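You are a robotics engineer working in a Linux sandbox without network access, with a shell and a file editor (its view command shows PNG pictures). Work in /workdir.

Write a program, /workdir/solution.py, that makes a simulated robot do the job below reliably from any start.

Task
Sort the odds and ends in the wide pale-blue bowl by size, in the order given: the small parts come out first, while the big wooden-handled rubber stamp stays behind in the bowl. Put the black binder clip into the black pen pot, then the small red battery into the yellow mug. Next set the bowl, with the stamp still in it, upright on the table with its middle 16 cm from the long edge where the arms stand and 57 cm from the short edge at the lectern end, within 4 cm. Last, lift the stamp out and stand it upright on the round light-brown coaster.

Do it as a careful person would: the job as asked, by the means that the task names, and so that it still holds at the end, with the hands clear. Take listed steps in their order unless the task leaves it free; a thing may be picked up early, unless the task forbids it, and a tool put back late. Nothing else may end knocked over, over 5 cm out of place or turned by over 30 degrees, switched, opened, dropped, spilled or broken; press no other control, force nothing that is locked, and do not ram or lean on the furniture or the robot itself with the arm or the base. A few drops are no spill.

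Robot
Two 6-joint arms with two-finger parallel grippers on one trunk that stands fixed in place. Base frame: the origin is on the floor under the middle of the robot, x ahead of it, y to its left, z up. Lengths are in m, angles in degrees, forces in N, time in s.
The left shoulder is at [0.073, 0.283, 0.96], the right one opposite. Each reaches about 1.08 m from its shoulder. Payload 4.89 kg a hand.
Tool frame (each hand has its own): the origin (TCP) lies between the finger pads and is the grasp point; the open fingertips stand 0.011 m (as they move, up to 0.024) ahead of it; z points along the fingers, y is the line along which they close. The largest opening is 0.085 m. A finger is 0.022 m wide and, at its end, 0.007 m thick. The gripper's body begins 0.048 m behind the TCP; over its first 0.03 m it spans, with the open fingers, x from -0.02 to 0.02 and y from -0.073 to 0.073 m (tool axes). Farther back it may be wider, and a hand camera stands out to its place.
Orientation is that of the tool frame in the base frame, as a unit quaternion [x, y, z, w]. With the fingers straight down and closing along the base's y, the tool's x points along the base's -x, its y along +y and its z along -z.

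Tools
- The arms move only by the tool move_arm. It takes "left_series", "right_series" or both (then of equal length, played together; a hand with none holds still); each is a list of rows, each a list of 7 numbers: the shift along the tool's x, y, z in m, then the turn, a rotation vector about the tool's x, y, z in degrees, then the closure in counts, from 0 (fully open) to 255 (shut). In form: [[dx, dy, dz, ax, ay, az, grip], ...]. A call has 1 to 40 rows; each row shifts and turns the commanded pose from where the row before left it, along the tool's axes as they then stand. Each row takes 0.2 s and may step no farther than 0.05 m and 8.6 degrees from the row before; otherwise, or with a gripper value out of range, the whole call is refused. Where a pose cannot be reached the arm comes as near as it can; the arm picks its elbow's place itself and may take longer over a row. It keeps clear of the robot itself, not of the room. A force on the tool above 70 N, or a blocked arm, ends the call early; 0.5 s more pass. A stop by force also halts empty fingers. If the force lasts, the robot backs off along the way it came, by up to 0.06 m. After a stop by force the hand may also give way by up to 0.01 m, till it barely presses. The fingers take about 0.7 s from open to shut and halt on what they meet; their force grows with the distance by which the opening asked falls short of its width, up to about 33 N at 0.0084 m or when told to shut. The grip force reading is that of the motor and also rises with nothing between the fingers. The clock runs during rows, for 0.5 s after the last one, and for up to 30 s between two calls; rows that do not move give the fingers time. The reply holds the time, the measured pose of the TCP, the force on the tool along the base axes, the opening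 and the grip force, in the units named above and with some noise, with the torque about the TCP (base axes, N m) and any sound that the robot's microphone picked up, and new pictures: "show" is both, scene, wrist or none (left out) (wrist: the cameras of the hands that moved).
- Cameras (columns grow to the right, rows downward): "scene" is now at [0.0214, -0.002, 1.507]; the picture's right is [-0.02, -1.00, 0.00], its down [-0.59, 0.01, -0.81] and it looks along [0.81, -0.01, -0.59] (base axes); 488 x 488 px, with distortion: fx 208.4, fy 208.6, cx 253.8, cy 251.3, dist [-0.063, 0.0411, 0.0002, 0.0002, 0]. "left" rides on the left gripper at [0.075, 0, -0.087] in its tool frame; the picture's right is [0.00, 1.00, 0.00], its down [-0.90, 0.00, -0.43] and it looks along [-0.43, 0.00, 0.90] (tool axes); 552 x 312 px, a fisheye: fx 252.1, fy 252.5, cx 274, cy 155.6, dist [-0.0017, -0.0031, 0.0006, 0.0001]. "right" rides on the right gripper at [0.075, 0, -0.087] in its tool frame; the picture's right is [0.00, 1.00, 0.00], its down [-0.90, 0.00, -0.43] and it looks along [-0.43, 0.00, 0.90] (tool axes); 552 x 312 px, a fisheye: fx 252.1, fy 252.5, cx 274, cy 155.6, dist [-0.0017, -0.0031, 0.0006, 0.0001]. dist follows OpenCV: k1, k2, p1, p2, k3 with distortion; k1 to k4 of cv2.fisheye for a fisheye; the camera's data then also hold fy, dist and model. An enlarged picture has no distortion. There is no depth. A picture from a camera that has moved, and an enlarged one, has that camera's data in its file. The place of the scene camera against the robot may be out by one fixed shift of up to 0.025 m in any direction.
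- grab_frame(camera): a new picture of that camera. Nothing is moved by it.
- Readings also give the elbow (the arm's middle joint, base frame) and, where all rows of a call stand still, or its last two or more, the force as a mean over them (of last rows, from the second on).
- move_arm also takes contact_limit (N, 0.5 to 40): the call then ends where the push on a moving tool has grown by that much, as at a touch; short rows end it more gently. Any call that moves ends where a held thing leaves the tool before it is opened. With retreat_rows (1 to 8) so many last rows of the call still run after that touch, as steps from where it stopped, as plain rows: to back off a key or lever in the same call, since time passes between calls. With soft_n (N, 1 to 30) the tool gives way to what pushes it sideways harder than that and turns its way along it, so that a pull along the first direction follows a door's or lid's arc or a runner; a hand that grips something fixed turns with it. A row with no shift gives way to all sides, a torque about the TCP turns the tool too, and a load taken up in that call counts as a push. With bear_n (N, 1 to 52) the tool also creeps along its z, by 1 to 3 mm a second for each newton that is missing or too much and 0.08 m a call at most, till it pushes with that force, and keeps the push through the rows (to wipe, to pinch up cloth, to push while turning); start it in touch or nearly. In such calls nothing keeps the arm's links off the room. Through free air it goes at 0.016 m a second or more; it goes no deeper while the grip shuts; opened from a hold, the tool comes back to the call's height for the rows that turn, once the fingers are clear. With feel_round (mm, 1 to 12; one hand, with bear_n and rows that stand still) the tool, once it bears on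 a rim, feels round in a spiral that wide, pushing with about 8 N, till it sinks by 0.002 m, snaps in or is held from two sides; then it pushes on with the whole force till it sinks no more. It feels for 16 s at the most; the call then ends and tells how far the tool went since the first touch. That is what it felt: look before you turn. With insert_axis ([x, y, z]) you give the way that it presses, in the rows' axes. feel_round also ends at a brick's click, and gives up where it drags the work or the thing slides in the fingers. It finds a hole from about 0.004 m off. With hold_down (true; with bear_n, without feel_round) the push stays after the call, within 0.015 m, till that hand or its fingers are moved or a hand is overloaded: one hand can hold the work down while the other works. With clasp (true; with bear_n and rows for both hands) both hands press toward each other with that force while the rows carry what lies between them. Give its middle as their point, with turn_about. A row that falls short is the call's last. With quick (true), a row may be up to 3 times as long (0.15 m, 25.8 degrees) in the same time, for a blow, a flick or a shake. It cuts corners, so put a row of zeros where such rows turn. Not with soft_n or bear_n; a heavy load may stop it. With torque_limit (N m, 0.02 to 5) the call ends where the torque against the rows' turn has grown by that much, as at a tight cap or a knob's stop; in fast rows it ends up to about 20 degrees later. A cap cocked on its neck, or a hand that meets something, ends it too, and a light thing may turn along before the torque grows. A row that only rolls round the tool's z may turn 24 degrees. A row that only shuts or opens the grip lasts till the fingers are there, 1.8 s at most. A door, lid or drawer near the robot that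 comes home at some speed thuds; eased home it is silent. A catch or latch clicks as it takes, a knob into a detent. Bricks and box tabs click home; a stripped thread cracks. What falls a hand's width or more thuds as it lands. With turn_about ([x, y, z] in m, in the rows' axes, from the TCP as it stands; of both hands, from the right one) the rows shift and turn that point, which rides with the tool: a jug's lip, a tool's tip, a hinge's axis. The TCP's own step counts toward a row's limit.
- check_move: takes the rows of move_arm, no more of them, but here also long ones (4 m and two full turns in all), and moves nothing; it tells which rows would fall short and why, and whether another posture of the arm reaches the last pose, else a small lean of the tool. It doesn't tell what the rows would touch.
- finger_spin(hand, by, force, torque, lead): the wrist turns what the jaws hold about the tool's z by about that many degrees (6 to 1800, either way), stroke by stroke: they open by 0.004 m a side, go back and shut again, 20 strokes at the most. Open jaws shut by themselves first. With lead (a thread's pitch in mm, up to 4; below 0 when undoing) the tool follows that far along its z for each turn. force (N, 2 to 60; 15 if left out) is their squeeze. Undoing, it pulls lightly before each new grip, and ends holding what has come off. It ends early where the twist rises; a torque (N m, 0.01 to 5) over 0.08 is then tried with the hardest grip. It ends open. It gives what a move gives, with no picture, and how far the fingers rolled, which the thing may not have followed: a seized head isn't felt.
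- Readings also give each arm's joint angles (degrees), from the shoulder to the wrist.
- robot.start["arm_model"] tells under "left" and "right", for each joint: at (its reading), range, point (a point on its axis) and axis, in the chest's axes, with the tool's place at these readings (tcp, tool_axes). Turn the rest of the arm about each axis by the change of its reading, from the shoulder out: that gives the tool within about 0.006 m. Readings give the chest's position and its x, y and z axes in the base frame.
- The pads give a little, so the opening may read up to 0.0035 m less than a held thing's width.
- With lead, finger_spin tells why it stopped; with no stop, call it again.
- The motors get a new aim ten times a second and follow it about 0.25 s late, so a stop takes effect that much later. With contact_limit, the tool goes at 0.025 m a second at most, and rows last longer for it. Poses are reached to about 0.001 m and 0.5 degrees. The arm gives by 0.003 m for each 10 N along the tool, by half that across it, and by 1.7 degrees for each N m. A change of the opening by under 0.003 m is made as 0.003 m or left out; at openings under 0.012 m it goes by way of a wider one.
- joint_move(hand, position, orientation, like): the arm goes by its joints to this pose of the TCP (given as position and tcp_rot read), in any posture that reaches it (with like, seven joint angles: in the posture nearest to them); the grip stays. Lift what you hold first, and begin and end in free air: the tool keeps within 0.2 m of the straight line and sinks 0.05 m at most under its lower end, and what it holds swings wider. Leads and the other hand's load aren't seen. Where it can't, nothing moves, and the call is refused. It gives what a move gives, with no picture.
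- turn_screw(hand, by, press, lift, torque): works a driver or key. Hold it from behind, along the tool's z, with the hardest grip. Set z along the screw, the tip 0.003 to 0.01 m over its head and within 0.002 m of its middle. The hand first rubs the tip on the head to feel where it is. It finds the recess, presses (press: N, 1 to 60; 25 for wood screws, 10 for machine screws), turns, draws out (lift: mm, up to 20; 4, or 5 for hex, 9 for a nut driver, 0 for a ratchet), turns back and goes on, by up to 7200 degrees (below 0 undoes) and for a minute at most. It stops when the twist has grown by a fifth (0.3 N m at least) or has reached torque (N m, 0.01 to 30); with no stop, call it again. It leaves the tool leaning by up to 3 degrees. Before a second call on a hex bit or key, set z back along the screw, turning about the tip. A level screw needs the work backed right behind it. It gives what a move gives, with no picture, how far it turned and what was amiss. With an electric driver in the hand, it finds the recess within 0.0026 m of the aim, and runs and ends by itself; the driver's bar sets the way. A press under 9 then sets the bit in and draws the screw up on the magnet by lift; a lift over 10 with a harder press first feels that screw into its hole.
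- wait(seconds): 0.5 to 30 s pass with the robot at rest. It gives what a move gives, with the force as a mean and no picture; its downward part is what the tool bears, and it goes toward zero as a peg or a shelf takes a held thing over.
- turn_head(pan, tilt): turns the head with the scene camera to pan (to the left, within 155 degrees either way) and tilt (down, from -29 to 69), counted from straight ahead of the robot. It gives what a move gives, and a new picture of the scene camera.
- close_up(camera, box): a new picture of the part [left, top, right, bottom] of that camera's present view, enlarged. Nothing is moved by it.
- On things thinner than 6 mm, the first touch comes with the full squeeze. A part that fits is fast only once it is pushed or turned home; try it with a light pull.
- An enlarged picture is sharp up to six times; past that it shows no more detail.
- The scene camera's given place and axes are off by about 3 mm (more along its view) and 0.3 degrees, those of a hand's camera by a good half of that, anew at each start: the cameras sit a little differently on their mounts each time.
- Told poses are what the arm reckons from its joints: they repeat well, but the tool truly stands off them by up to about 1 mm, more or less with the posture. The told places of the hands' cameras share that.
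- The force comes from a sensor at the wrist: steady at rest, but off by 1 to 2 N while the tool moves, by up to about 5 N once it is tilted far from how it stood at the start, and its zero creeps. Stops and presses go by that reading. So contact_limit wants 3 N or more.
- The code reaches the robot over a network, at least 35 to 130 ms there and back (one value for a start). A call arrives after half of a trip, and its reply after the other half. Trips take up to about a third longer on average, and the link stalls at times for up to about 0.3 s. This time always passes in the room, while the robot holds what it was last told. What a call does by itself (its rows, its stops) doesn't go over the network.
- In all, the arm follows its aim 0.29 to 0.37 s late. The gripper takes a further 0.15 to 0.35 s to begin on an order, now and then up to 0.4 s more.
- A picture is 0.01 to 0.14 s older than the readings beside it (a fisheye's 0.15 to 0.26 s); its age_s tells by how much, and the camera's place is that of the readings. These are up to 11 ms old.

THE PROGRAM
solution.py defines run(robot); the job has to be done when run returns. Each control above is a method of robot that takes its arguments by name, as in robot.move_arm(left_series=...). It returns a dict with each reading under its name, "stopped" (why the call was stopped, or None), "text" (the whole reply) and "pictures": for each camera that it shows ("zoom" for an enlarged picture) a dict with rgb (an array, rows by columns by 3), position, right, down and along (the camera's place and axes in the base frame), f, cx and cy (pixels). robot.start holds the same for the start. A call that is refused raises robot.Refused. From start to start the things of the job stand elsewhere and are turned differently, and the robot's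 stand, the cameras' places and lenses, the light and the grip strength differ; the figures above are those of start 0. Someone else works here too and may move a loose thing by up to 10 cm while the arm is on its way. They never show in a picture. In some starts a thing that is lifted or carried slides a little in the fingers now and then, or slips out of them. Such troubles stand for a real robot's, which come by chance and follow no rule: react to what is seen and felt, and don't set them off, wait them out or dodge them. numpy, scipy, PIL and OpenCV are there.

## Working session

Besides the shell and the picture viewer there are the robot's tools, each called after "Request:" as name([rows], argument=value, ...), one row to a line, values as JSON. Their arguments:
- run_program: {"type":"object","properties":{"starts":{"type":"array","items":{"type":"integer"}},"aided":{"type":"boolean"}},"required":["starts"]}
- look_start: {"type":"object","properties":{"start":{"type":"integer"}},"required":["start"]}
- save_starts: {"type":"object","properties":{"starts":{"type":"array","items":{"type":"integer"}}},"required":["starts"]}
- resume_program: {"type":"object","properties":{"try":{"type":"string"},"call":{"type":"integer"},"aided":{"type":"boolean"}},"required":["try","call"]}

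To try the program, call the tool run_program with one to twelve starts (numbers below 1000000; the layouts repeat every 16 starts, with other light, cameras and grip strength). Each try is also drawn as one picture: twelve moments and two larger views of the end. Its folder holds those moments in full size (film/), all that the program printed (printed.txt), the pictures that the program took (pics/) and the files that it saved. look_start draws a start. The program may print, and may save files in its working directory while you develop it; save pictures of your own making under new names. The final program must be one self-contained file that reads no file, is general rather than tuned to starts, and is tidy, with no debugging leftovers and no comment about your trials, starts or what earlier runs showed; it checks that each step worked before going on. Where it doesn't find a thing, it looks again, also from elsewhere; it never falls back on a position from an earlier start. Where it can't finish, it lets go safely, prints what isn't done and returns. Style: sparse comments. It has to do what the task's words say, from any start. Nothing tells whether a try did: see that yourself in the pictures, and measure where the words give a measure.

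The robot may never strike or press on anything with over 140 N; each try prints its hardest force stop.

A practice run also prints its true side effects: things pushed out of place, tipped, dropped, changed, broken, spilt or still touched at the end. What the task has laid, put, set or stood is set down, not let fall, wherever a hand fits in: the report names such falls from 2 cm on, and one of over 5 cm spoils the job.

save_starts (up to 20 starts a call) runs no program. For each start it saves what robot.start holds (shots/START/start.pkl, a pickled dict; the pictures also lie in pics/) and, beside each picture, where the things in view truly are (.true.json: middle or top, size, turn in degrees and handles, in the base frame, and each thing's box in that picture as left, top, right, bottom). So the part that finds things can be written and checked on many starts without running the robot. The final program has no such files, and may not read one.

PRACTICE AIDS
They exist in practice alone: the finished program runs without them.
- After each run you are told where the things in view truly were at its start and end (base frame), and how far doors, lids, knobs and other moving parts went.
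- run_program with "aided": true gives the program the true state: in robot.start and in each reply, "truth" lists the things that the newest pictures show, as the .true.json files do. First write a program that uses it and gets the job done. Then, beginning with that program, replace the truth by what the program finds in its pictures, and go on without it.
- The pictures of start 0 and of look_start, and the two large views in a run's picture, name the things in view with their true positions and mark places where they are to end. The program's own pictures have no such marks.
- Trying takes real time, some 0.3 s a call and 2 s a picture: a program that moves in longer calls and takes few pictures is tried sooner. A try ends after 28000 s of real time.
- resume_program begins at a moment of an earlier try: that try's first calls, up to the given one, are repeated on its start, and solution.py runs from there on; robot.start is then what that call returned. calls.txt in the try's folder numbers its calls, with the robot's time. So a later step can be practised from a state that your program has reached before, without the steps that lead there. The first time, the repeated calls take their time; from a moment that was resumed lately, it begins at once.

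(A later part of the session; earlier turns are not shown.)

```bash
cd /workdir && cat src/a_head* src/b_geom* src/c_vision*
```

```text
"""Sort the odds and ends in the bowl: clip to the pen pot, battery to the mug,
bowl to its place on the table, stamp upright on the coaster."""
import copy
import itertools
from collections import namedtuple
from functools import cached_property

import cv2
import numpy as np
from scipy.spatial.transform import Rotation

MM = 0.001
TABLE_Z, TABLE_DEPTH = 0.75, 0.72
FROM_LONG_EDGE, FROM_SHORT_EDGE = 0.16, 0.57
X, Y, Z = np.eye(3)
DOWN = np.diag([-1.0, 1.0, -1.0])
SIDE = {"left": 1, "right": -1}
SHUT, WIDE_OPEN = 255, 0.0853
PARKING = np.array([0.42, 0.5, 1.1])
UPRIGHT = np.eye(3)
TARGET = {"clip": "pot", "battery": "mug", "bowl": "table", "stamp": "coaster"}

Pose = namedtuple("Pose", "p R")
Round = namedtuple("Round", "radius height inner foot floor")
ROUND = {
    "bowl": Round(0.0855, 0.064, 0.081, 0.068, 0.004),
    "pot": Round(0.041, 0.098, 0.037, 0.041, 0.004),
    "mug": Round(0.039, 0.095, 0.0345, 0.039, 0.007),
    "coaster": Round(0.050, 0.006, 0.0, 0.050, 0.006),
    "tall glass": Round(0.055, 0.160, 0.025, 0.055, 0.0),  # the glasses with a margin, as they are only to be avoided
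    "glass": Round(0.055, 0.130, 0.025, 0.055, 0.0),
}
# Rounded boxes (middle, half size of the core, radius) in mm, in each thing's own frame.
SOLID = {
    "clip": [((0, 0, 0), (14, 10, 6.5), 2), ((0, 25, 0), (5, 14, 1), 2)],
    "battery": [((0, 0, 0), (0, 19, 0), 7.2)],
    "stamp": [((0, 0, 8.5), (28, 12, 5.5), 3), ((0, 0, 30), (0, 0, 12), 8),
              ((0, 0, 47), (0, 0, 0), 11.5), ((0, 0, 61), (0, 0, 2), 15)],
}
KNOB = np.array([0, 0, 0.062])
# The stamp's block: closing axis, width, and where (x, y, z in mm) the pads may take it.
BLOCK_FACES = [(0, 0.062, [0], [-4, 4], [9, 15]), (1, 0.030, [-19, 0, 19], [0], [9, 15]), (2, 0.017, [-22, 22], [-3, 3], [8.5])]
# ---------------------------------------------------------------- geometry

def norm(v):
    return np.linalg.norm(v, axis=-1)


def unit(v):
    return v / np.maximum(norm(v), 1e-9)[..., None]


def dot(a, b):
    return (a * b).sum(-1)


def turn(axis, degrees):
    return Rotation.from_rotvec(np.radians(degrees)[..., None] * axis).as_matrix()


def heading(degrees):
    a = np.radians(degrees)
    return np.stack([np.cos(a), np.sin(a), 0 * a], -1)


def angle(a, b):
    return np.degrees(np.arccos(np.clip(dot(unit(a), unit(b)), -1, 1)))


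def grid(*values):
    return [g.ravel().astype(float) for g in np.meshgrid(*values, indexing="ij")]


def frame(z, y):
    z = unit(z)
    y = unit(y - z * dot(y, z)[..., None])
    return np.stack([np.cross(y, z), y, z], -1)


def swing(a, b):
    return turn(unit(np.cross(a, b)), angle(a, b))


def leaning(lean, toward):
    """Direction of the fingers when the hand leans back toward that heading."""
    a = np.radians(lean)[..., None]
    return -np.sin(a) * heading(toward) - np.cos(a) * Z


def apply(pose, points):
    return pose.p[..., None, :] + points @ np.swapaxes(pose.R, -1, -2)


def compose(a, b):
    return Pose(a.p + (a.R @ b.p[..., None])[..., 0], a.R @ b.R)


def inverse(a):
    back = np.swapaxes(a.R, -1, -2)
    return Pose(-(back @ a.p[..., None])[..., 0], back)


def shifted(pose, by):
    return Pose(pose.p + by, pose.R)


def pick_out(poses, i):
    return Pose(poses.p[i], poses.R[i])


def on_table(xy, height=0.0):
    return np.array([xy[0], xy[1], TABLE_Z + height])


def balls_of(boxes):
    balls = []
    for middle, half, radius in boxes:
        axes = [np.linspace(-h, h, 1 + int(np.ceil(2 * h / max(6, radius)))) for h in half]
        balls += [[*np.add(middle, c), radius] for c in itertools.product(*axes)]
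    return np.array(balls) * MM


def ring(radius, z, n):
    return radius * heading(np.arange(n) * 360 / n) + z * Z


def thing_balls(name):
    if name in SOLID:
        return balls_of(SOLID[name])
    shape = ROUND[name]
    rings = [ring(shape.foot + (shape.radius - shape.foot) * k - 0.003, 0.003 + k * (shape.height - 0.006), 32)
             for k in (0, 0.5, 1)]
    return np.column_stack([np.vstack(rings), np.full(96, 0.003)])


def link_angle(gap):
    return np.arccos((gap / 2 / MM - 5.6) / 57.5)


def tip_depth(gap):
    return (57.5 * np.sin(link_angle(gap)) - 33) * MM


def hand_balls(gap):
    """The gripper with its linkage and camera as balls (x, y, z, radius) in the tool frame."""
    g, tip, a = gap / 2 / MM, tip_depth(gap) / MM, link_angle(gap) - np.radians(57.3)
    knuckle = np.array([30.6 + 31.8 * np.cos(a), -83.5 + 31.8 * np.sin(a)])
    joint, heel = np.array([g + 7.6, tip - 44.5]), np.array([g + 25.6, tip - 51])
    boxes = [((0, g + 3.5, tip - 18.7), (7.5, 0, 15.2), 3.5), ((0, g + 10, tip - 25), (4, 0, 15), 3.5)]
    for start, end, n, half in ((heel, knuckle, 8, 7), (joint, heel, 3, 7), (joint, (13.2, -77.5), 8, 12)):
        boxes += [((0, *c), (half if k else 7, 0, 0), 6.1) for k, c in enumerate(np.linspace(start, end, n))]
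    finger = balls_of(boxes)
    body = balls_of([((0, 0, -64), (0, 14, 0), 16), ((0, 0, -85), (0, 40, 0), 16), ((0, 0, -165), (0, 0, 28), 40),
                     ((-44, 0, -104), (0, 7, 9), 13), ((82, 0, -102), (0, 4, 0), 24), ((55, 0, -117), (8, 0, 0), 14)])
    return np.vstack([finger, finger * [1, -1, 1, 1], body])


def with_load(gap, name, held):
    load = thing_balls(name)
    return np.vstack([hand_balls(gap), np.column_stack([apply(held, load[:, :3]), load[:, 3]])])


def lowest(pose, balls):
    return (apply(pose, balls[:, :3])[..., 2] - balls[:, 3]).min(-1)


def distance_to(name, pose, points):
    local = (points - pose.p) @ pose.R
    if name in SOLID:
        return np.min([norm(np.maximum(np.abs(local - np.array(middle) * MM) - np.array(half) * MM, 0)) - radius * MM
                       for middle, half, radius in SOLID[name]], 0)
    shape = ROUND[name]
    r, z = norm(local[..., :2]), local[..., 2]
    if name == "coaster":
        return np.hypot(np.maximum(r - shape.radius, 0), np.maximum(z - shape.height, 0))
    half = (shape.radius - shape.inner) / 2
    out, up = shape.radius - shape.foot, shape.height - half
    r = r - (shape.foot - half)
    k = np.clip((r * out + z * up) / (out * out + up * up), 0, 1)
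    wall = np.hypot(r - k * out, z - k * up) - half
    if name == "mug":  # its handle may be on any side
        handle = np.hypot(np.maximum(np.abs(r - 0.02) - 0.014, 0), np.maximum(np.abs(z - 0.055) - 0.026, 0)) - 0.007
        return np.minimum(wall, handle)
    return wall


def clearance(poses, balls, things):
    points = apply(poses, balls[:, :3])
    gaps = np.full(points.shape[:-1], 0.1)
    radii = np.broadcast_to(balls[:, 3], gaps.shape)
    for name, pose in things.items():
        near = norm(points - pose.p) < 0.17
        gaps[near] = np.minimum(gaps[near], distance_to(name, pose, points[near]) - radii[near])
    return gaps.min(-1)


Posture = namedtuple("Posture", "slack roll wrist")


def posture(hand, poses):
    """Reach to spare (m; below zero out of reach), the last joint's angle and points on the wrist's housings."""
    side = SIDE[hand]
    base = np.array([0.06, 0.42 * side, 0.96])
    x, z = poses.R[..., 0], poses.R[..., 2]
    centre = poses.p - 0.242 * z
    d = centre - base
    azimuth = np.degrees(np.arctan2(d[..., 1], d[..., 0]) + side * np.arcsin(0.134 / np.maximum(norm(d[..., :2]), 0.2)))
    across = heading(azimuth + 90)
    link = unit(np.cross(z, across))
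    inner = centre - 0.1 * link
    outer = inner + side * 0.134 * across
    stretch = norm(outer - base)
    roll = np.degrees(np.arctan2(dot(np.cross(-link, x), z), dot(-link, x)))
    slack = np.min([0.812 - stretch, stretch - 0.25, (168 - np.abs(roll)) * MM,
                    (62 - np.abs(angle(z, across) - 90)) * MM], 0)
    wrist = np.stack([centre, inner, (inner + outer) / 2, outer, inner - 0.02 * link, poses.p - 0.19 * z], -2)
    return Posture(slack, roll, wrist)


def wrist_height(hand, poses):
    return posture(hand, poses).wrist[..., 2].min(-1) - 0.055 - TABLE_Z


def wrist_clearance(hand, poses, things):
    points = posture(hand, poses).wrist
    gaps = [distance_to(name, pose, points).min(-1) - 0.055 for name, pose in things.items()]
    return np.min(gaps + [wrist_height(hand, poses)], 0)


def between(hand, a, b, steps):
    """Poses on the way from a to b; the hand rolls the way that its last joint allows."""
    k = np.asarray(steps, float)[:, None]
    p, z = a.p + k * (b.p - a.p), unit(a.R[:, 2] + k * (b.R[:, 2] - a.R[:, 2]))
    R = swing(a.R[:, 2], z) @ a.R
    carried = swing(a.R[:, 2], b.R[:, 2]) @ a.R
    twist = np.degrees(np.arctan2(carried[:, 1] @ b.R[:, 0], carried[:, 0] @ b.R[:, 0]))
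    twist += 360 * np.round((posture(hand, b).roll - posture(hand, a).roll - twist) / 360)
    return Pose(p, R @ turn(Z, k[:, 0] * twist))


def route(hand, corners, step=0.01, degrees=4.0):
    parts = []
    for a, b in zip(corners, corners[1:]):
        probe = between(hand, a, b, np.linspace(0, 1, 25)).R
        swept = np.degrees(Rotation.from_matrix(np.swapaxes(probe[:-1], 1, 2) @ probe[1:]).magnitude().max()) * 24
        n = int(np.ceil(max(norm(b.p - a.p) / step, swept / degrees, 1)))
        parts.append(between(hand, a, b, np.arange(1, n + 1) / n))
    return Pose(np.vstack([w.p for w in parts]), np.vstack([w.R for w in parts]))
# ---------------------------------------------------------------- pictures

def ramp(x, zero, one):
    return np.clip((x - zero) / (one - zero), 0, 1)


def speckle(rgb):
    """Fine texture, as of cork; the medians leave out edges."""
    blue = cv2.GaussianBlur(rgb[..., 2], (0, 0), 1.0).astype(np.uint8)
    plain = cv2.medianBlur(blue, 9)
    return cv2.blur(cv2.medianBlur(cv2.absdiff(blue, plain), 9).astype(np.float32), (5, 5)) / (plain + np.float32(20))


def colour_maps(rgb):
    r, g, b = np.moveaxis(cv2.GaussianBlur(rgb, (0, 0), 1.2) + 4, -1, 0)
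    light, redness, warmth = (r + g + b) / 3, np.log(r / g), np.log(g / b)
    tan = ramp(g - b, 12, 26)
    cork = tan * ramp(warmth, 0.95, 0.65) * ramp(redness, 0.55, 0.35)
    return {"floor": tan, "top": 1 - tan, "cork": cork, "wood": cork * ramp(speckle(rgb), 0.026, 0.013),
            "red": ramp(redness, 0.35, 0.65) * ramp(r, 45, 75),
            "yellow": ramp(warmth, 0.45, 0.8) * ramp(redness, 0.5, 0.3) * ramp(g, 35, 60),
            "blue": ramp(light, 60, 110) * ramp(r - b, 26, 2),
            "pale": ramp(light, 85, 135) * ramp(r - b, 50, 26),
            "black": ramp(light, 175, 110) * ramp(redness, 0.3, 0.13)}


def edge_map(rgb):
    """Thin edges as vectors at twice their angle, so that clutter cancels when it is blurred."""
    image = np.log(cv2.GaussianBlur(rgb, (0, 0), 1.2) + 25)
    dx, dy = cv2.Sobel(image, -1, 1, 0, scale=1 / 8), cv2.Sobel(image, -1, 0, 1, scale=1 / 8)
    cos, sin = (dx * dx - dy * dy).mean(-1), (2 * dx * dy).mean(-1)
    power = np.hypot(cos, sin) + 1e-12
    normal = np.arctan2(sin, cos) / 2
    nx, ny = np.cos(normal), np.sin(normal)
    v, u = np.indices(power.shape, np.float32)
    crest = np.all([power >= cv2.remap(power, u + k * nx, v + k * ny, cv2.INTER_LINEAR) for k in (-1, 1)], 0)
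    weight = crest * np.tanh(np.maximum(np.sqrt(power) - 0.003, 0) / 0.025) / np.maximum(np.abs(nx), np.abs(ny))
    return np.dstack([cos, sin]) * (-weight / power)[..., None]


class Picture:
    """An enlarged, and so undistorted, picture; the hidden balls block its view."""

    def __init__(self, data, hidden=()):
        self.position, self.f = np.array(data["position"], float), data["f"]
        self.lens = np.array([[self.f, 0, data["cx"]], [0, self.f, data["cy"]], [0, 0, 1]]) @ np.array(
            [data["right"], data["down"], data["along"]])
        self.hand = self.tool = None
        self.rgb = data["rgb"].astype(np.float32)
        self.colours, self.edges, self.blurred = colour_maps(self.rgb), edge_map(self.rgb), {}
        self.free = np.ones(self.rgb.shape[:2], np.float32)
        for ball in hidden:
            u, v, depth = self.lens @ (ball[:3] - self.position)
            if depth > 0.02:
                radius = self.f * (ball[3] + 0.002) * norm(ball[:3] - self.position) / depth ** 2
                cv2.circle(self.free, (int(u / depth), int(v / depth)), int(radius), 0, -1)

    def project(self, points):
        h = ((points - self.position) @ self.lens.T).astype(np.float32)
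        return h[..., :2] / np.maximum(h[..., 2:], 0.01)

    def shows(self, points):
        pixels = self.project(points)
        return ((pixels > 0) & (pixels < self.free.shape[::-1])).all(-1)

    def masked(self, points, keep=False):
        """A copy in which what lies within the outline of these points is left out, or is all that is kept."""
        inside = np.zeros_like(self.free)
        cv2.fillConvexPoly(inside, cv2.convexHull(np.clip(self.project(points), -9999, 9999).astype(np.int32)), 1)
        other = copy.copy(self)
        other.free, other.blurred = self.free * (inside if keep else 1 - inside), {}
        return other

    def sample(self, kind, sigma, u, v):
        """Values of the blurred edges or of a colour at these pixels, and how free the view is there."""
        sigma = 2 ** (round(2 * np.log2(np.clip(sigma, 1, 32))) / 2)
        if (kind, sigma) not in self.blurred:
            if kind == "edges":
                field = cv2.GaussianBlur(self.edges * self.free[..., None], (0, 0), sigma) * np.float32(sigma * 2.5)
                field /= np.maximum(norm(field), 1)[..., None]
            else:
                field = cv2.GaussianBlur(self.colours[kind], (0, 0), sigma) * self.free
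            self.blurred[kind, sigma] = np.dstack([field, self.free])
        return np.moveaxis(cv2.remap(self.blurred[kind, sigma], u, v, cv2.INTER_LINEAR), -1, 0)


# ---------------------------------------------------------------- what the things look like

Lines = namedtuple("Lines", "at along left right kind")
Patch = namedtuple("Patch", "colour at normal")
Looks = namedtuple("Looks", "lines patches")
SMOOTH, RIDGE, GROOVE, WIRE = range(4)


def strokes(starts, ends, left, right, kinds, step):
    counts = np.round(norm(ends - starts) / step + 0.3).astype(int)
    i = np.repeat(np.arange(len(counts)), counts)
    k = (np.arange(len(i)) - (np.cumsum(counts) - counts)[i] + 0.5) / counts[i]
    return Lines(starts[i] + k[:, None] * (ends - starts)[i], unit(ends - starts)[i], left[i], right[i], kinds[i])


def loft(section, profile, colours, step, axes=np.eye(3)):
    """A solid of scaled copies of the section, at the (scale, height) steps of the profile; all in mm."""
    section = np.array(section, float)
    rings = np.array([np.column_stack([section * scale, np.full(len(section), z)]) for scale, z in profile]) @ axes * MM
    ahead = np.roll(rings, -1, 1)
    normal = unit(np.cross(unit(ahead[1:] - rings[:-1]), unit(rings[1:] - ahead[:-1])))
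    middle = (rings[1:] + rings[:-1] + ahead[1:] + ahead[:-1]) / 4
    joins = [(rings[1:-1], ahead[1:-1], normal[:-1], normal[1:], middle[1:] - middle[:-1]),
             (rings[:-1], rings[1:], np.roll(normal, 1, 1), normal, middle - np.roll(middle, 1, 1))]
    starts, ends, left, right, across = (np.vstack([a.reshape(-1, 3) for a in both]) for both in zip(*joins))
    bend = angle(left, right)
    kinds = np.where(bend < 35, SMOOTH, np.where(dot(left, across) < 0, RIDGE, GROOVE))
    keep = (bend > 1) & ((kinds != SMOOTH) | (dot(left, across) < 0))
    patches = []
    for band, colour in enumerate(colours):
        if colour:
            low, high = (rings[band] + ahead[band]) / 2, (rings[band + 1] + ahead[band + 1]) / 2
            spots = strokes(low, high, normal[band], normal[band], np.zeros(len(low)), 2 * step * MM)
            patches.append(Patch(colour, spots.at, spots.left))
    return Looks(strokes(starts[keep], ends[keep], left[keep], right[keep], kinds[keep], step * MM), patches)


def wire(points, step):
    p = np.array(points) * MM
    return Looks(strokes(p[:-1], p[1:], 0 * p, 0 * p, np.full(len(p), WIRE), step * MM), [])


def joined(*parts):
    patches = [patch for part in parts for patch in part.patches]
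    merged = [Patch(colour, *(np.vstack(a) for a in zip(*(p[1:] for p in patches if p.colour == colour))))
              for colour in sorted({p.colour for p in patches})]
    return Looks(Lines(*(np.concatenate(a) for a in zip(*(part.lines for part in parts)))), merged)


def circle(n):
    return ring(1, 0, n)[:, :2]


LOOP = [(-6, 16, -4), (-6, 36, -3), (-3, 40.6, -3), (3, 40.6, -3), (6, 36, -3), (6, 16, -4)]
EDGES = np.array([(0, -0.7, 0), (0, 0, 0), (0.5, 0, 0)])  # of the table, from its near corner at the lectern end


def table_corner():
    edges = wire(EDGES / MM, 8).lines
    inward, up = np.cross(edges.along, Z), np.tile(Z, (len(edges.at), 1))
    return Looks(edges, [Patch("top", edges.at + 0.012 * inward, up), Patch("floor", edges.at - 0.025 * inward, up)])


LOOKS = {
    "table": table_corner(),
    "bowl": joined(loft(circle(48), [(0, 0), (69, 0), (86, 63.5), (76.5, 33.75), (67, 4), (0, 4)],
                        [None, "blue", "blue"], 11)),
    "pot": joined(loft(circle(32), [(38.4, 94), (38.4, 90), (40.7, 90), (40.7, 98), (38.4, 98), (38.4, 94)],
                       [None, None, "black"], 8),
                  loft(circle(32), [(0, 0), (41, 0), (41, 10.5), (38.7, 10.5), (38.7, 4), (0, 4)],
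                       [None, "black", None, None, "black"], 8)),
    "mug": joined(loft(circle(32), [(0, 0), (39, 0), (39.2, 95), (35.3, 95), (35.2, 75), (34.5, 6), (0, 6)],
                       [None, "yellow", None, "pale"], 8)),
    "coaster": joined(loft(circle(32), [(0, 0), (50, 0), (50, 6), (0, 6)], [None, None, "cork"], 10)),
    "glass": joined(loft(circle(32), [(0, 0), (29, 0), (31.5, 120), (0, 120)], [], 6)),
    "tall glass": joined(loft(circle(32), [(0, 0), (29, 0), (31.5, 150), (0, 150)], [], 6)),
    "stamp": joined(loft([(30.6, -14.6), (30.6, 14.6), (-30.6, 14.6), (-30.6, -14.6)],
                         [(0, 0), (0.93, 0), (1, 3.3), (1, 16.7), (0, 16.7)], ["red", "red", "wood", "wood"], 3),
                    loft(circle(16), [(8.9, 17), (7, 34), (15.5, 57), (14.7, 69), (5.5, 77), (0, 77)], ["wood"] * 5, 4)),
    "battery": joined(loft(circle(16), [(0, -24.5), (6.9, -24.5), (6.9, 13), (6.9, 23.3), (0, 23.3)],
                           [None, "red", "pale"], 2, np.array([Z, X, Y]))),
    "clip": joined(loft([(-12.2, -8.3), (3.8, -8.3), (9.6, -3.5), (5.3, 4.5), (-9, 8.3)],
                        [(0, -15.8), (1, -15.8), (1, 15.8), (0, 15.8)],
                        ["black"] * 3, 2, np.array([Y, Z, X])), wire(LOOP, 2)),
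}
```

```bash
cd /workdir && cat src/c_match.py src/d_plan.py
```

```text
# ---------------------------------------------------------------- matching

Fit = namedtuple("Fit", "pose outline colour")
SLIDES, RESTS, FLOATS, FREE = np.array([[1, 1, 0, 0, 0, 0], [1, 1, 0, 0, 0, 1], [1, 1, 1, 0, 0, 0], [1] * 6])


def match(looks, pictures, poses, blur, stride=1):
    """How well outline and colours, each from 0 to 1, agree with the pictures at each of these poses."""
    lines = Lines(*(a[::stride] for a in looks.lines))
    sums = np.zeros((1 + len(looks.patches), 3, len(poses.p)))
    for picture in pictures:
        eye = ((picture.position - poses.p)[:, None] @ poses.R)[:, 0]
        lens = (picture.lens @ poses.R).astype(np.float32)
        origin = ((poses.p - picture.position) @ picture.lens.T).astype(np.float32)
        sigma = blur * picture.f / np.median(norm(eye))

        def facing(at, normal):
            return eye @ normal.T > dot(at, normal)

        def imaged(vectors):
            return (lens.reshape(-1, 3) @ vectors.T.astype(np.float32)).reshape(len(lens), 3, -1).swapaxes(0, 1)

        def pixels(at):
            u, v, depth = imaged(at) + origin.T[..., None]
            depth = np.maximum(depth, 0.01)
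            return u / depth, v / depth

        left, right = facing(lines.at, lines.left), facing(lines.at, lines.right)
        shown = np.choose(lines.kind, [left != right, left | right, left & right, True])
        some = shown.any(0)
        u, v = pixels(lines.at[some])
        du, dv, dz = imaged(lines.along[some])
        du, dv = du - u * dz, dv - v * dz
        length = np.hypot(du, dv) + 1e-3
        cos, sin, free = picture.sample("edges", sigma, u, v)
        weight = shown[:, some] * length / picture.f
        agree = (cos * (du * du - dv * dv) + sin * 2 * du * dv) / length ** 2
        sums[0] += (weight * agree * free).sum(1), (weight * free).sum(1), weight.sum(1)
        for total, patch in zip(sums[1:], looks.patches):
            at, normal = patch.at[::stride], patch.normal[::stride]
            weight = np.maximum(eye @ normal.T - dot(at, normal), 0) / norm(eye)[:, None]
            value, free = picture.sample(patch.colour, sigma / 2, *pixels(at))
            total += (weight * value).sum(1), (weight * free).sum(1), weight.sum(1)
    outline = sums[0, 0] / np.maximum(sums[0, 1], 0.5 * sums[0, 2] + 1e-6)
    value, free, whole = sums[1:].sum(0)
    return Fit(poses, outline, value / np.maximum(free, 0.5 * whole + 1e-6))


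def merit(fit):
    return fit.outline + fit.colour


def refine(looks, pictures, poses, step, freedom, finest=0.0004):
    """Climbs from each of the poses, in steps that shrink with the blur; returns the best fit."""
    random, at = np.random.default_rng(0), looks.lines.at
    pivot = (at.min(0) + at.max(0)) / 2
    size, tries = norm(at - pivot).mean(), 10 * freedom.sum()
    while True:
        for reach in (0.7, 0.5, 0.35, 0.25)[:2 + freedom.sum() // 3]:
            n = len(poses.p)
            moves = random.normal(size=(n, tries, 6)) * freedom * step * reach * random.uniform(0.2, 1.3, (n, tries, 1))
            moves[:, 0] = 0
            R = Rotation.from_rotvec(moves[..., 3:].reshape(-1, 3) / size).as_matrix().reshape(n, tries, 3, 3) @ poses.R[:, None]
            p = (poses.p + poses.R @ pivot)[:, None] + moves[..., :3] - R @ pivot
            tried = Pose(p.reshape(-1, 3), R.reshape(-1, 3, 3))
            fits = match(looks, pictures, tried, 0.7 * step)
            score = merit(fits)
            best = score.reshape(n, tries).argmax(1) + np.arange(n) * tries
            poses = pick_out(tried, best)
        best = best[np.argsort(-score[best])]
        if step <= finest:
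            return Fit(pick_out(tried, best[0]), fits.outline[best[0]], fits.colour[best[0]])
        poses, step = pick_out(tried, best[:max(2, 2 * n // 3)]), max(step / 2, finest)


def search(looks, pictures, poses, step, freedom, keep=8, finest=0.0004):
    """Refines the likeliest of many poses that lie about a step apart."""
    stride = 1 + 2 * (len(looks.lines.at) // 200)
    score = np.concatenate([merit(match(looks, pictures, pick_out(poses, slice(i, i + 2000)), 0.7 * step, stride))
                            for i in range(0, len(poses.p), 2000)])
    likely = pick_out(poses, np.argsort(-score)[:60 * keep])
    chosen, left = [], np.ones(len(likely.p), bool)
    while left.any() and len(chosen) < keep:
        i = left.argmax()
        chosen.append(i)
        left &= (norm(likely.p - likely.p[i]) > 2.5 * step) | (np.abs(likely.R - likely.R[i]).max((1, 2)) > 0.45)
    return refine(looks, pictures, pick_out(likely, chosen), step, freedom, finest)


def spread(places, turns):
    return Pose(np.repeat(places, len(turns), 0), np.tile(turns, (len(places), 1, 1)))


def disc(middle, radius, step):
    x, y = grid(*[np.arange(-radius, radius + step / 2, step)] * 2)
    return middle + np.column_stack([x, y, 0 * x])[np.hypot(x, y) <= radius]


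def single(pose):
    return Pose(pose.p[None], pose.R[None])


def resting(name):
    """The ways in which a small thing lies still on a level floor."""
    tips = {"clip": [turn(X, 101.0)], "battery": [], "stamp": [turn(X, 90.0), turn(Y, 105.0)]}[name]
    return np.array([turn(Z, yaw) @ tip for tip in [UPRIGHT, *tips] for yaw in np.arange(0, 360, 15.0)])


def any_way(name):
    axis, spins = {"clip": (Y, range(0, 180, 30)), "battery": (Y, [0]), "stamp": (Z, range(0, 180, 30))}[name]
    rise, yaw, spin = grid(range(-20, 81, 20) if name != "battery" else range(-80, 81, 20), range(0, 360, 20), spins)
    return swing(axis + 1e-3, leaning(rise + 90, yaw)) @ turn(axis, spin)


def lying(name, places, turns, lift=0.0):
    """Poses with the thing's middle over the places and its lowest point on them."""
    balls = thing_balls(name)
    middle = turns @ balls[:, :3].mean(0) * [1, 1, 0]
    offsets = (lift - lowest(Pose(0 * middle, turns), balls))[:, None] * Z - middle
    poses = spread(places, turns)
    return shifted(poses, np.tile(offsets, (len(places), 1)))


def middle_of(name, pose):
    return apply(pose, thing_balls(name)[:, :3]).mean(0)


LEAST = {"table": (0.35, 0.65), "bowl": (0.28, 0.55), "pot": (0.38, 0.5), "mug": (0.25, 0.55), "coaster": (0.3, 0.7),
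         "tall glass": (0.45, 0), "glass": (0.45, 0), "clip": (0.38, 0.5), "battery": (0.3, 0.42), "stamp": (0.2, 0.65)}


def credible(name, fit, share=1.0):
    return fit is not None and fit.outline >= share * LEAST[name][0] and fit.colour >= share * LEAST[name][1]


def fit_round(name, picture, middle, radius, allowed):
    places = disc(on_table(middle), radius, 0.008)
    places = places[picture.shows(places + ROUND[name].height / 2 * Z) & allowed(places)]
    return search(LOOKS[name], [picture], spread(places, UPRIGHT[None]), 0.008, SLIDES, 12) if len(places) else None


def fit_table(pictures, middle):
    poses = spread(disc(middle, 0.3, 0.015), turn(Z, np.arange(-12, 12.1, 2.0)))
    return search(LOOKS["table"], pictures, poses, 0.015, RESTS, finest=0.001)


def floor_spots(things, middle, radius, step):
    spots = disc(middle, radius, step)
    return np.column_stack([spots[:, :2], floor_under(things, spots)])


def spots_like(name, picture, things, middle, radius, allowed):
    """Up to three places in the open that are worth a closer look."""
    for vessel in things.keys() & {"bowl", "pot", "mug"}:
        picture = picture.masked(apply(things[vessel], LOOKS[vessel].lines.at))
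    places = floor_spots(things, middle, radius, 0.007)
    places = places[picture.shows(places) & allowed(places)]
    for _ in range(3):
        if len(places):
            fit = search(LOOKS[name], [picture], lying(name, places, resting(name)), 0.005, RESTS, 24)
            spot = on_table(middle_of(name, fit.pose))
            places = places[apart(places, spot) > 0.05]
            if credible(name, fit, 0.75):
                yield spot


def fit_small(name, pictures, things, middle, radius):
    """The thing lying level on whatever is there, unless a leaning pose fits clearly better."""
    looks = LOOKS[name]
    level = search(looks, pictures, lying(name, floor_spots(things, middle, radius, 0.005), resting(name)), 0.004, RESTS, 12)
    near = floor_spots(things, middle_of(name, level.pose), 0.024, 0.008)
    leaning_fit = search(looks, pictures, lying(name, np.vstack([near, near + 0.01 * Z]), any_way(name)), 0.006, FREE, 12)
    sunk = lowest(leaning_fit.pose, thing_balls(name)) < TABLE_Z - 0.004
    better = merit(leaning_fit) > merit(level) + 0.1 and leaning_fit.outline > level.outline
    return leaning_fit if better and not sunk else level
# ---------------------------------------------------------------- planning

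Pinch = namedtuple("Pinch", "width gap give tips z y cost")  # give: how far the fingertips may stay short
Grasp = namedtuple("Grasp", "score hand pose hover gap width")
Aim = namedtuple("Aim", "target poses costs rise")  # without poses, the thing goes into a narrow vessel
Place = namedtuple("Place", "score pose hover")
CAMERA_AT = np.array([0.075, 0, -0.087])
CAMERA_BODY = np.array([[0.082, 0, -0.102, 0.028]])
RELEASE, BEST_PLACE = 0.0045, 4
HEADROOM = 0.16  # where nothing is known, what is this high above the table passes over glasses and the like


def without(things, *names):
    return {name: pose for name, pose in things.items() if name not in names}


def apart(a, b):
    return norm((a - b)[..., :2])


def floor_under(things, p):
    floor = np.full(p.shape[:-1], TABLE_Z)
    for name in things.keys() & ROUND.keys():
        floor = np.where(apart(p, things[name].p) < ROUND[name].radius, TABLE_Z + ROUND[name].floor, floor)
    return floor


def nearer_hand(p):
    return "left" if p[1] > -0.02 else "right"


def reach_cost(hand, poses):
    """Infinite out of reach; otherwise grows near the limits and where the wrist or the camera hangs low."""
    slack, camera = posture(hand, poses).slack, lowest(poses, CAMERA_BODY) - TABLE_Z
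    cost = 40 * np.maximum(0.025 - slack, 0) + 25 * np.maximum(HEADROOM + 0.01 - wrist_height(hand, poses), 0)
    return np.where((slack > 0) & (camera > 0.015), cost + 50 * np.maximum(0.06 - camera, 0), np.inf)


def plan_view(hand, now, things, target, distance, balls, unlike=(), reverse=False):
    """A pose from which the hand's camera looks down on the target, from another side than along the unlike sights."""
    tilt, toward, spin, raised = grid([0, 10, 20, 30, 42, 55], range(0, 360, 30), range(0, 360, 20), [2, 12, 24])
    keep = (tilt > 0) | (toward == 0)
    tilt, toward, spin, raised = tilt[keep], toward[keep], spin[keep], raised[keep]
    sight = leaning(tilt, toward)
    R = swing(-Z, sight) @ turn(Z, spin) @ DOWN @ turn(Y, raised)
    best, least = None, np.inf
    for farther in (0, 0.04, 0.09, 0.16):
        poses = Pose(target - sight * (distance + farther) - R @ CAMERA_AT, R)
        cost = reach_cost(hand, poses) + tilt / 12 + 22 * farther + np.abs(raised - 12) / 40
        cost += np.abs(posture(hand, poses).roll - posture(hand, now).roll) / 250 + angle(R[..., 2], -Z) / 60
        for other in unlike:
            cost += np.maximum(30 - angle(sight, other), 0) / 3
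        if reverse:
            cost += 3 * (1 + R[..., 0] @ now.R[:, 0])
        cost += 40 * np.maximum(TABLE_Z + HEADROOM - lowest(poses, balls[::5]), 0)
        order = np.argsort(cost)[:120]
        some = pick_out(poses, order)
        clear = (clearance(some, balls, things) > 0.02) & (lowest(some, balls) > TABLE_Z + 0.11)
        for i in order[clear & np.isfinite(cost[order])][:1]:
            if cost[i] < least:
                best, least = pick_out(poses, i), cost[i]
    return best


def rim_pinches(pose):
    shape, (around,) = ROUND["bowl"], grid(range(0, 360, 10))
    slope = np.degrees(np.arctan2(shape.radius - shape.foot, shape.height))
    z = leaning(np.full_like(around, slope), around)
    rim = heading(around) * (shape.radius + shape.inner) / 2 + shape.height * Z
    return [Pinch(0.005, 0.025, 0.0085, apply(pose, rim + 0.038 * z), z, heading(around), 0 * around)]


def face_pinches(width, gap, give, y, points, depth, pitches, rolls, costs):
    """Pinches across two faces with the normal y, the fingertips going that deep past each of the points."""
    if abs(y[2]) > 0.75:
        return []
    pitch, roll, i = grid(pitches, rolls, range(len(points)))
    down, i = unit(-Z + y * y[2]), i.astype(int)
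    z = turn(y, pitch) @ turn(np.cross(y, down), roll) @ down
    cost = np.abs(pitch) / 60 + np.abs(roll) * (0.015 + width) + costs[i]
    return [Pinch(width, gap, give, points[i] + depth * z, z, np.tile(y, (len(z), 1)), cost)]


def stamp_pinches(pose):
    """By the knob, or, where the stamp has fallen over, by its block too."""
    fallen = pose.R[2, 2] < 0.9
    lean, toward = grid([0, 15, *range(25, 150 if fallen else 70, 8)], range(0, 360, 15))
    z, y = leaning(lean, toward) @ pose.R.T, heading(toward + 90) @ pose.R.T
    found = [Pinch(0.030, 0.05, 0.019, apply(pose, KNOB + 0.024 * z @ pose.R), z, y, 2 * np.abs(y[:, 2]))]
    for axis, width, *spots in BLOCK_FACES if fallen else []:
        points = apply(pose, np.column_stack(grid(*spots)) * MM)
        found += face_pinches(width, width + 0.016, 0.004, pose.R[:, axis], points, 0.007,
                              range(-63, 64, 7), (-14, 0, 14), np.full(len(points), 0.5))
    return found


def small_pinches(name, pose):
    R = pose.R
    if name == "battery":
        level = unit(np.cross(R[:, 1], Z)) if abs(R[2, 1]) < 0.9 else None
        across = [level] if level is not None else heading(np.arange(0, 180, 20.0))
        faces = [(0.0143, y, np.arange(-22, 23, 2.0) if level is not None else np.zeros(1)) for y in across]
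        faces.append((0.0495, R[:, 1], np.zeros(1)))
    else:
        faces = [(0.032, R[:, 0], np.arange(-6, 9, 2.0)), (0.017, R[:, 2], np.arange(-8, 1, 2.0))]
    return [pinch for width, y, offsets in faces
            for pinch in face_pinches(width, width + 0.011, 0.0085, y, pose.p + offsets[:, None] * MM * R[:, 1], 0.009,
                                      range(-48, 49, 4), range(-16, 17, 4), (offsets / 20) ** 2)]


def pinches(name, pose):
    if name == "bowl":
        return rim_pinches(pose)
    return stamp_pinches(pose) if name == "stamp" else small_pinches(name, pose)


def withdrawn(name, poses, balls):
    """Where the hand stands before it comes to a thing, and after it has left it."""
    z = poses.R[..., 2]
    out = unit(Z - z) if name == "stamp" else -z
    rise = np.maximum(TABLE_Z + 0.105 - lowest(poses, balls), 0.05) / np.maximum(out[..., 2], 0.3)
    return shifted(poses, out * rise[..., None])


def plan_grasps(hand, name, things, count, widest, missed):
    """The best grasps, by their clearance on the way in and by the arm's reach, and unlike those that missed."""
    target, others, grasps = things[name], without(things, name), []
    floor = TABLE_Z if name == "bowl" else floor_under(others, target.p)
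    for width, gap, give, tips, z, y, cost in (pinch for pinch in pinches(name, target) if pinch.width < widest):
        balls = hand_balls(gap)
        tips, cost = np.vstack([tips, tips]), np.tile(cost, 2)
        R = frame(np.vstack([z, z]), np.vstack([y, -y]))
        z = R[..., 2]
        poses = Pose(tips - z * tip_depth(width), R)
        sunk = floor + 0.002 + tip_depth(width) - tip_depth(gap) - lowest(poses, balls)
        back = np.maximum(sunk, 0) / np.maximum(-z[:, 2], 0.1)
        poses = shifted(poses, -z * back[:, None])
        hover = withdrawn(name, poses, balls)
        cost = cost + reach_cost(hand, poses) + reach_cost(hand, hover) + 150 * np.maximum(back - 0.004, 0)
        cost += np.abs(posture(hand, poses).roll) / 500
        for other in missed:
            cost += 2 * (norm(poses.p - other.p) < 0.006) * (angle(z, other.R[:, 2]) < 10)
        ok = np.flatnonzero(np.isfinite(cost) & (back < give) & (z[:, 2] < -0.3))
        wanted = 0.012 if name in ("bowl", "stamp") else 0.007
        room = np.minimum(clearance(pick_out(poses, ok), balls, others), wanted)
        value = room / wanted * 7 - cost[ok]
        order = np.argsort(-value)[:max(150, 3 * count)]
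        ok, room = ok[order], room[order]
        for k in (0.1, 0.25, 0.45, 0.7, 1):
            way = shifted(pick_out(poses, ok), k * (hover.p - poses.p)[ok])
            room = np.minimum(room, clearance(way, balls, others))
        if name in SOLID:
            room = np.minimum(room, 10 * clearance(pick_out(poses, ok), balls, {name: target}) - 0.003)
        room = np.minimum(room, wrist_clearance(hand, pick_out(poses, ok), others) - 0.01)
        grasps += [Grasp(r / wanted * 7 - cost[i], hand, pick_out(poses, i), pick_out(hover, i), gap, width)
                   for i, r in zip(ok, room) if r > -0.002]
    return sorted(grasps, key=lambda g: -g.score)[:count]


def plan_insertion(hand, now, name, held, width, things, vessel):
    """The pose that takes the held thing deepest into a vessel too narrow for the whole hand."""
    shape, at = ROUND[vessel], things[vessel].p
    balls = with_load(width + RELEASE, name, held)
    load = thing_balls(name)
    lean, toward, yaw = grid([0, 8, 16, 24, 32, 42], range(0, 360, 30), range(0, 360, 20))
    keep = (lean > 0) | (toward == 0)
    R = swing(-Z, leaning(lean[keep], toward[keep])) @ turn(Z, yaw[keep]) @ DOWN
    rough = Pose(at + shape.height * Z - 0.02 * R[..., 2], R)
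    R = R[posture(hand, rough).slack > -0.02]
    if not len(R):
        return None
    points = balls[:, :3] @ np.swapaxes(R, 1, 2)
    low = points[:, -len(load):, :2]
    middle = (low.min(1) + low.max(1)) / 2
    tips = R[:, :2, 2] * 0.005
    best = None
    for share in (0, 0.35, 0.7, 1):
        centre = middle + share * (tips - middle)
        outward = norm(points[..., :2] - centre[:, None]) + balls[:, 3] - (shape.inner - 0.003)
        spare = -outward[:, -len(load):].max(1)
        bulge = np.sqrt(np.maximum((balls[:, 3] + 0.003) ** 2 - np.maximum(balls[:, 3] + 0.003 - outward, 0) ** 2, 0))
        height = np.where(outward > 0, shape.height + bulge - points[..., 2], 0).max(1)
        bottom = (points[..., 2] - balls[:, 3]).min(1)
        height = np.maximum(height, shape.floor + 0.003 - bottom)
        poses = Pose(at + np.column_stack([-centre, height]), R)
        hover = shifted(poses, np.maximum(shape.height + 0.025 - height - bottom, 0)[:, None] * Z)
        fall = compose(poses, held).p[:, 2] - at[2] - shape.floor
        cost = 100 * fall + reach_cost(hand, poses) + reach_cost(hand, hover) + angle(R[..., 2], -Z) / 60
        cost += np.abs(posture(hand, poses).roll - posture(hand, now).roll) / 300 + 600 * np.maximum(0.002 - spare, 0)
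        order = np.argsort(cost)[:40]
        some = pick_out(poses, order)
        others = without(things, vessel, name)
        clear = np.minimum(clearance(some, balls, others), wrist_clearance(hand, some, others)) > 0.008
        for i in order[clear & np.isfinite(cost[order]) & (spare[order] > -0.002)][:1]:
            if best is None or -cost[i] > best.score:
                best = Place(-cost[i], pick_out(poses, i), pick_out(hover, i))
    return best


def plan_setting(hand, name, held, gap, things, wanted, costs, rise):
    """The best of the wanted poses (with their costs) for setting the held thing down."""
    poses = compose(wanted, inverse(held))
    hover = shifted(poses, rise * Z)
    cost = costs + reach_cost(hand, poses) + reach_cost(hand, hover)
    order = np.argsort(cost)[:80]
    order = order[np.isfinite(cost[order])]
    if not len(order):
        return None
    others = without(things, name, *(["coaster"] if name == "stamp" else []), *(["stamp"] if name == "bowl" else []))
    some, balls = pick_out(poses, order), with_load(gap, name, held)
    room = np.minimum(clearance(some, balls, others), clearance(pick_out(hover, order), balls, others))
    room = np.minimum(room, wrist_clearance(hand, some, others) - 0.01)
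    above = lowest(some, hand_balls(gap)) > floor_under(without(things, name), wanted.p[order]) + 0.0015
    value = np.where(above & (room > 0.004), BEST_PLACE * np.minimum(room / 0.02, 1) - cost[order], -np.inf)
    i = order[np.argmax(value)]
    return Place(value.max(), pick_out(poses, i), pick_out(hover, i)) if np.isfinite(value.max()) else None


def plan_placing(name, grasp, held, things, aim):
    if aim.poses:
        return plan_setting(grasp.hand, name, held, grasp.gap, things, aim.poses, aim.costs, aim.rise)
    return plan_insertion(grasp.hand, grasp.hover, name, held, grasp.width, things, aim.target)


def within_reach(hand, pose):
    base = np.array([0.06, 0.42 * SIDE[hand], pose.p[2]])
    for _ in range(30):
        if posture(hand, pose).slack > 0.003:
            break
        pose = shifted(pose, 0.005 * unit(base - pose.p))
    return pose


def plan_route(hand, start, goal, balls, things, heights, margin=0.015):
    """Corners of a way up, across and down, at the first of these heights that is clear."""
    best = None
    ends = min(clearance(start, balls, things), clearance(goal, balls, things))
    for height in heights:
        for swerve in (0, 0.06, -0.06, 0.12, -0.12):
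            corners = [start, goal]
            if swerve:
                half = pick_out(between(hand, start, goal, [0.5]), 0)
                corners.insert(1, shifted(half, swerve * unit(np.cross(Z, goal.p - start.p))))
            raised = [shifted(c, max(TABLE_Z + height - lowest(c, balls), 0) * Z) for c in corners]
            sag = max(TABLE_Z + height - lowest(route(hand, raised, 0.05, 15), balls).min(), 0)
            corners = [start, *(within_reach(hand, shifted(c, sag * Z)) for c in raised), goal]
            way = route(hand, corners, 0.012, 6)
            room = min(clearance(way, balls, things).min(), wrist_clearance(hand, way, things).min(),
                       lowest(way, balls).min() - TABLE_Z + 0.01)
            if posture(hand, way).slack.min() < -0.004:
                room -= 0.1
            if room > min(margin, ends - 0.002):
                return corners
            if best is None or room > best[0]:
                best = room, corners
    return best[1]
```

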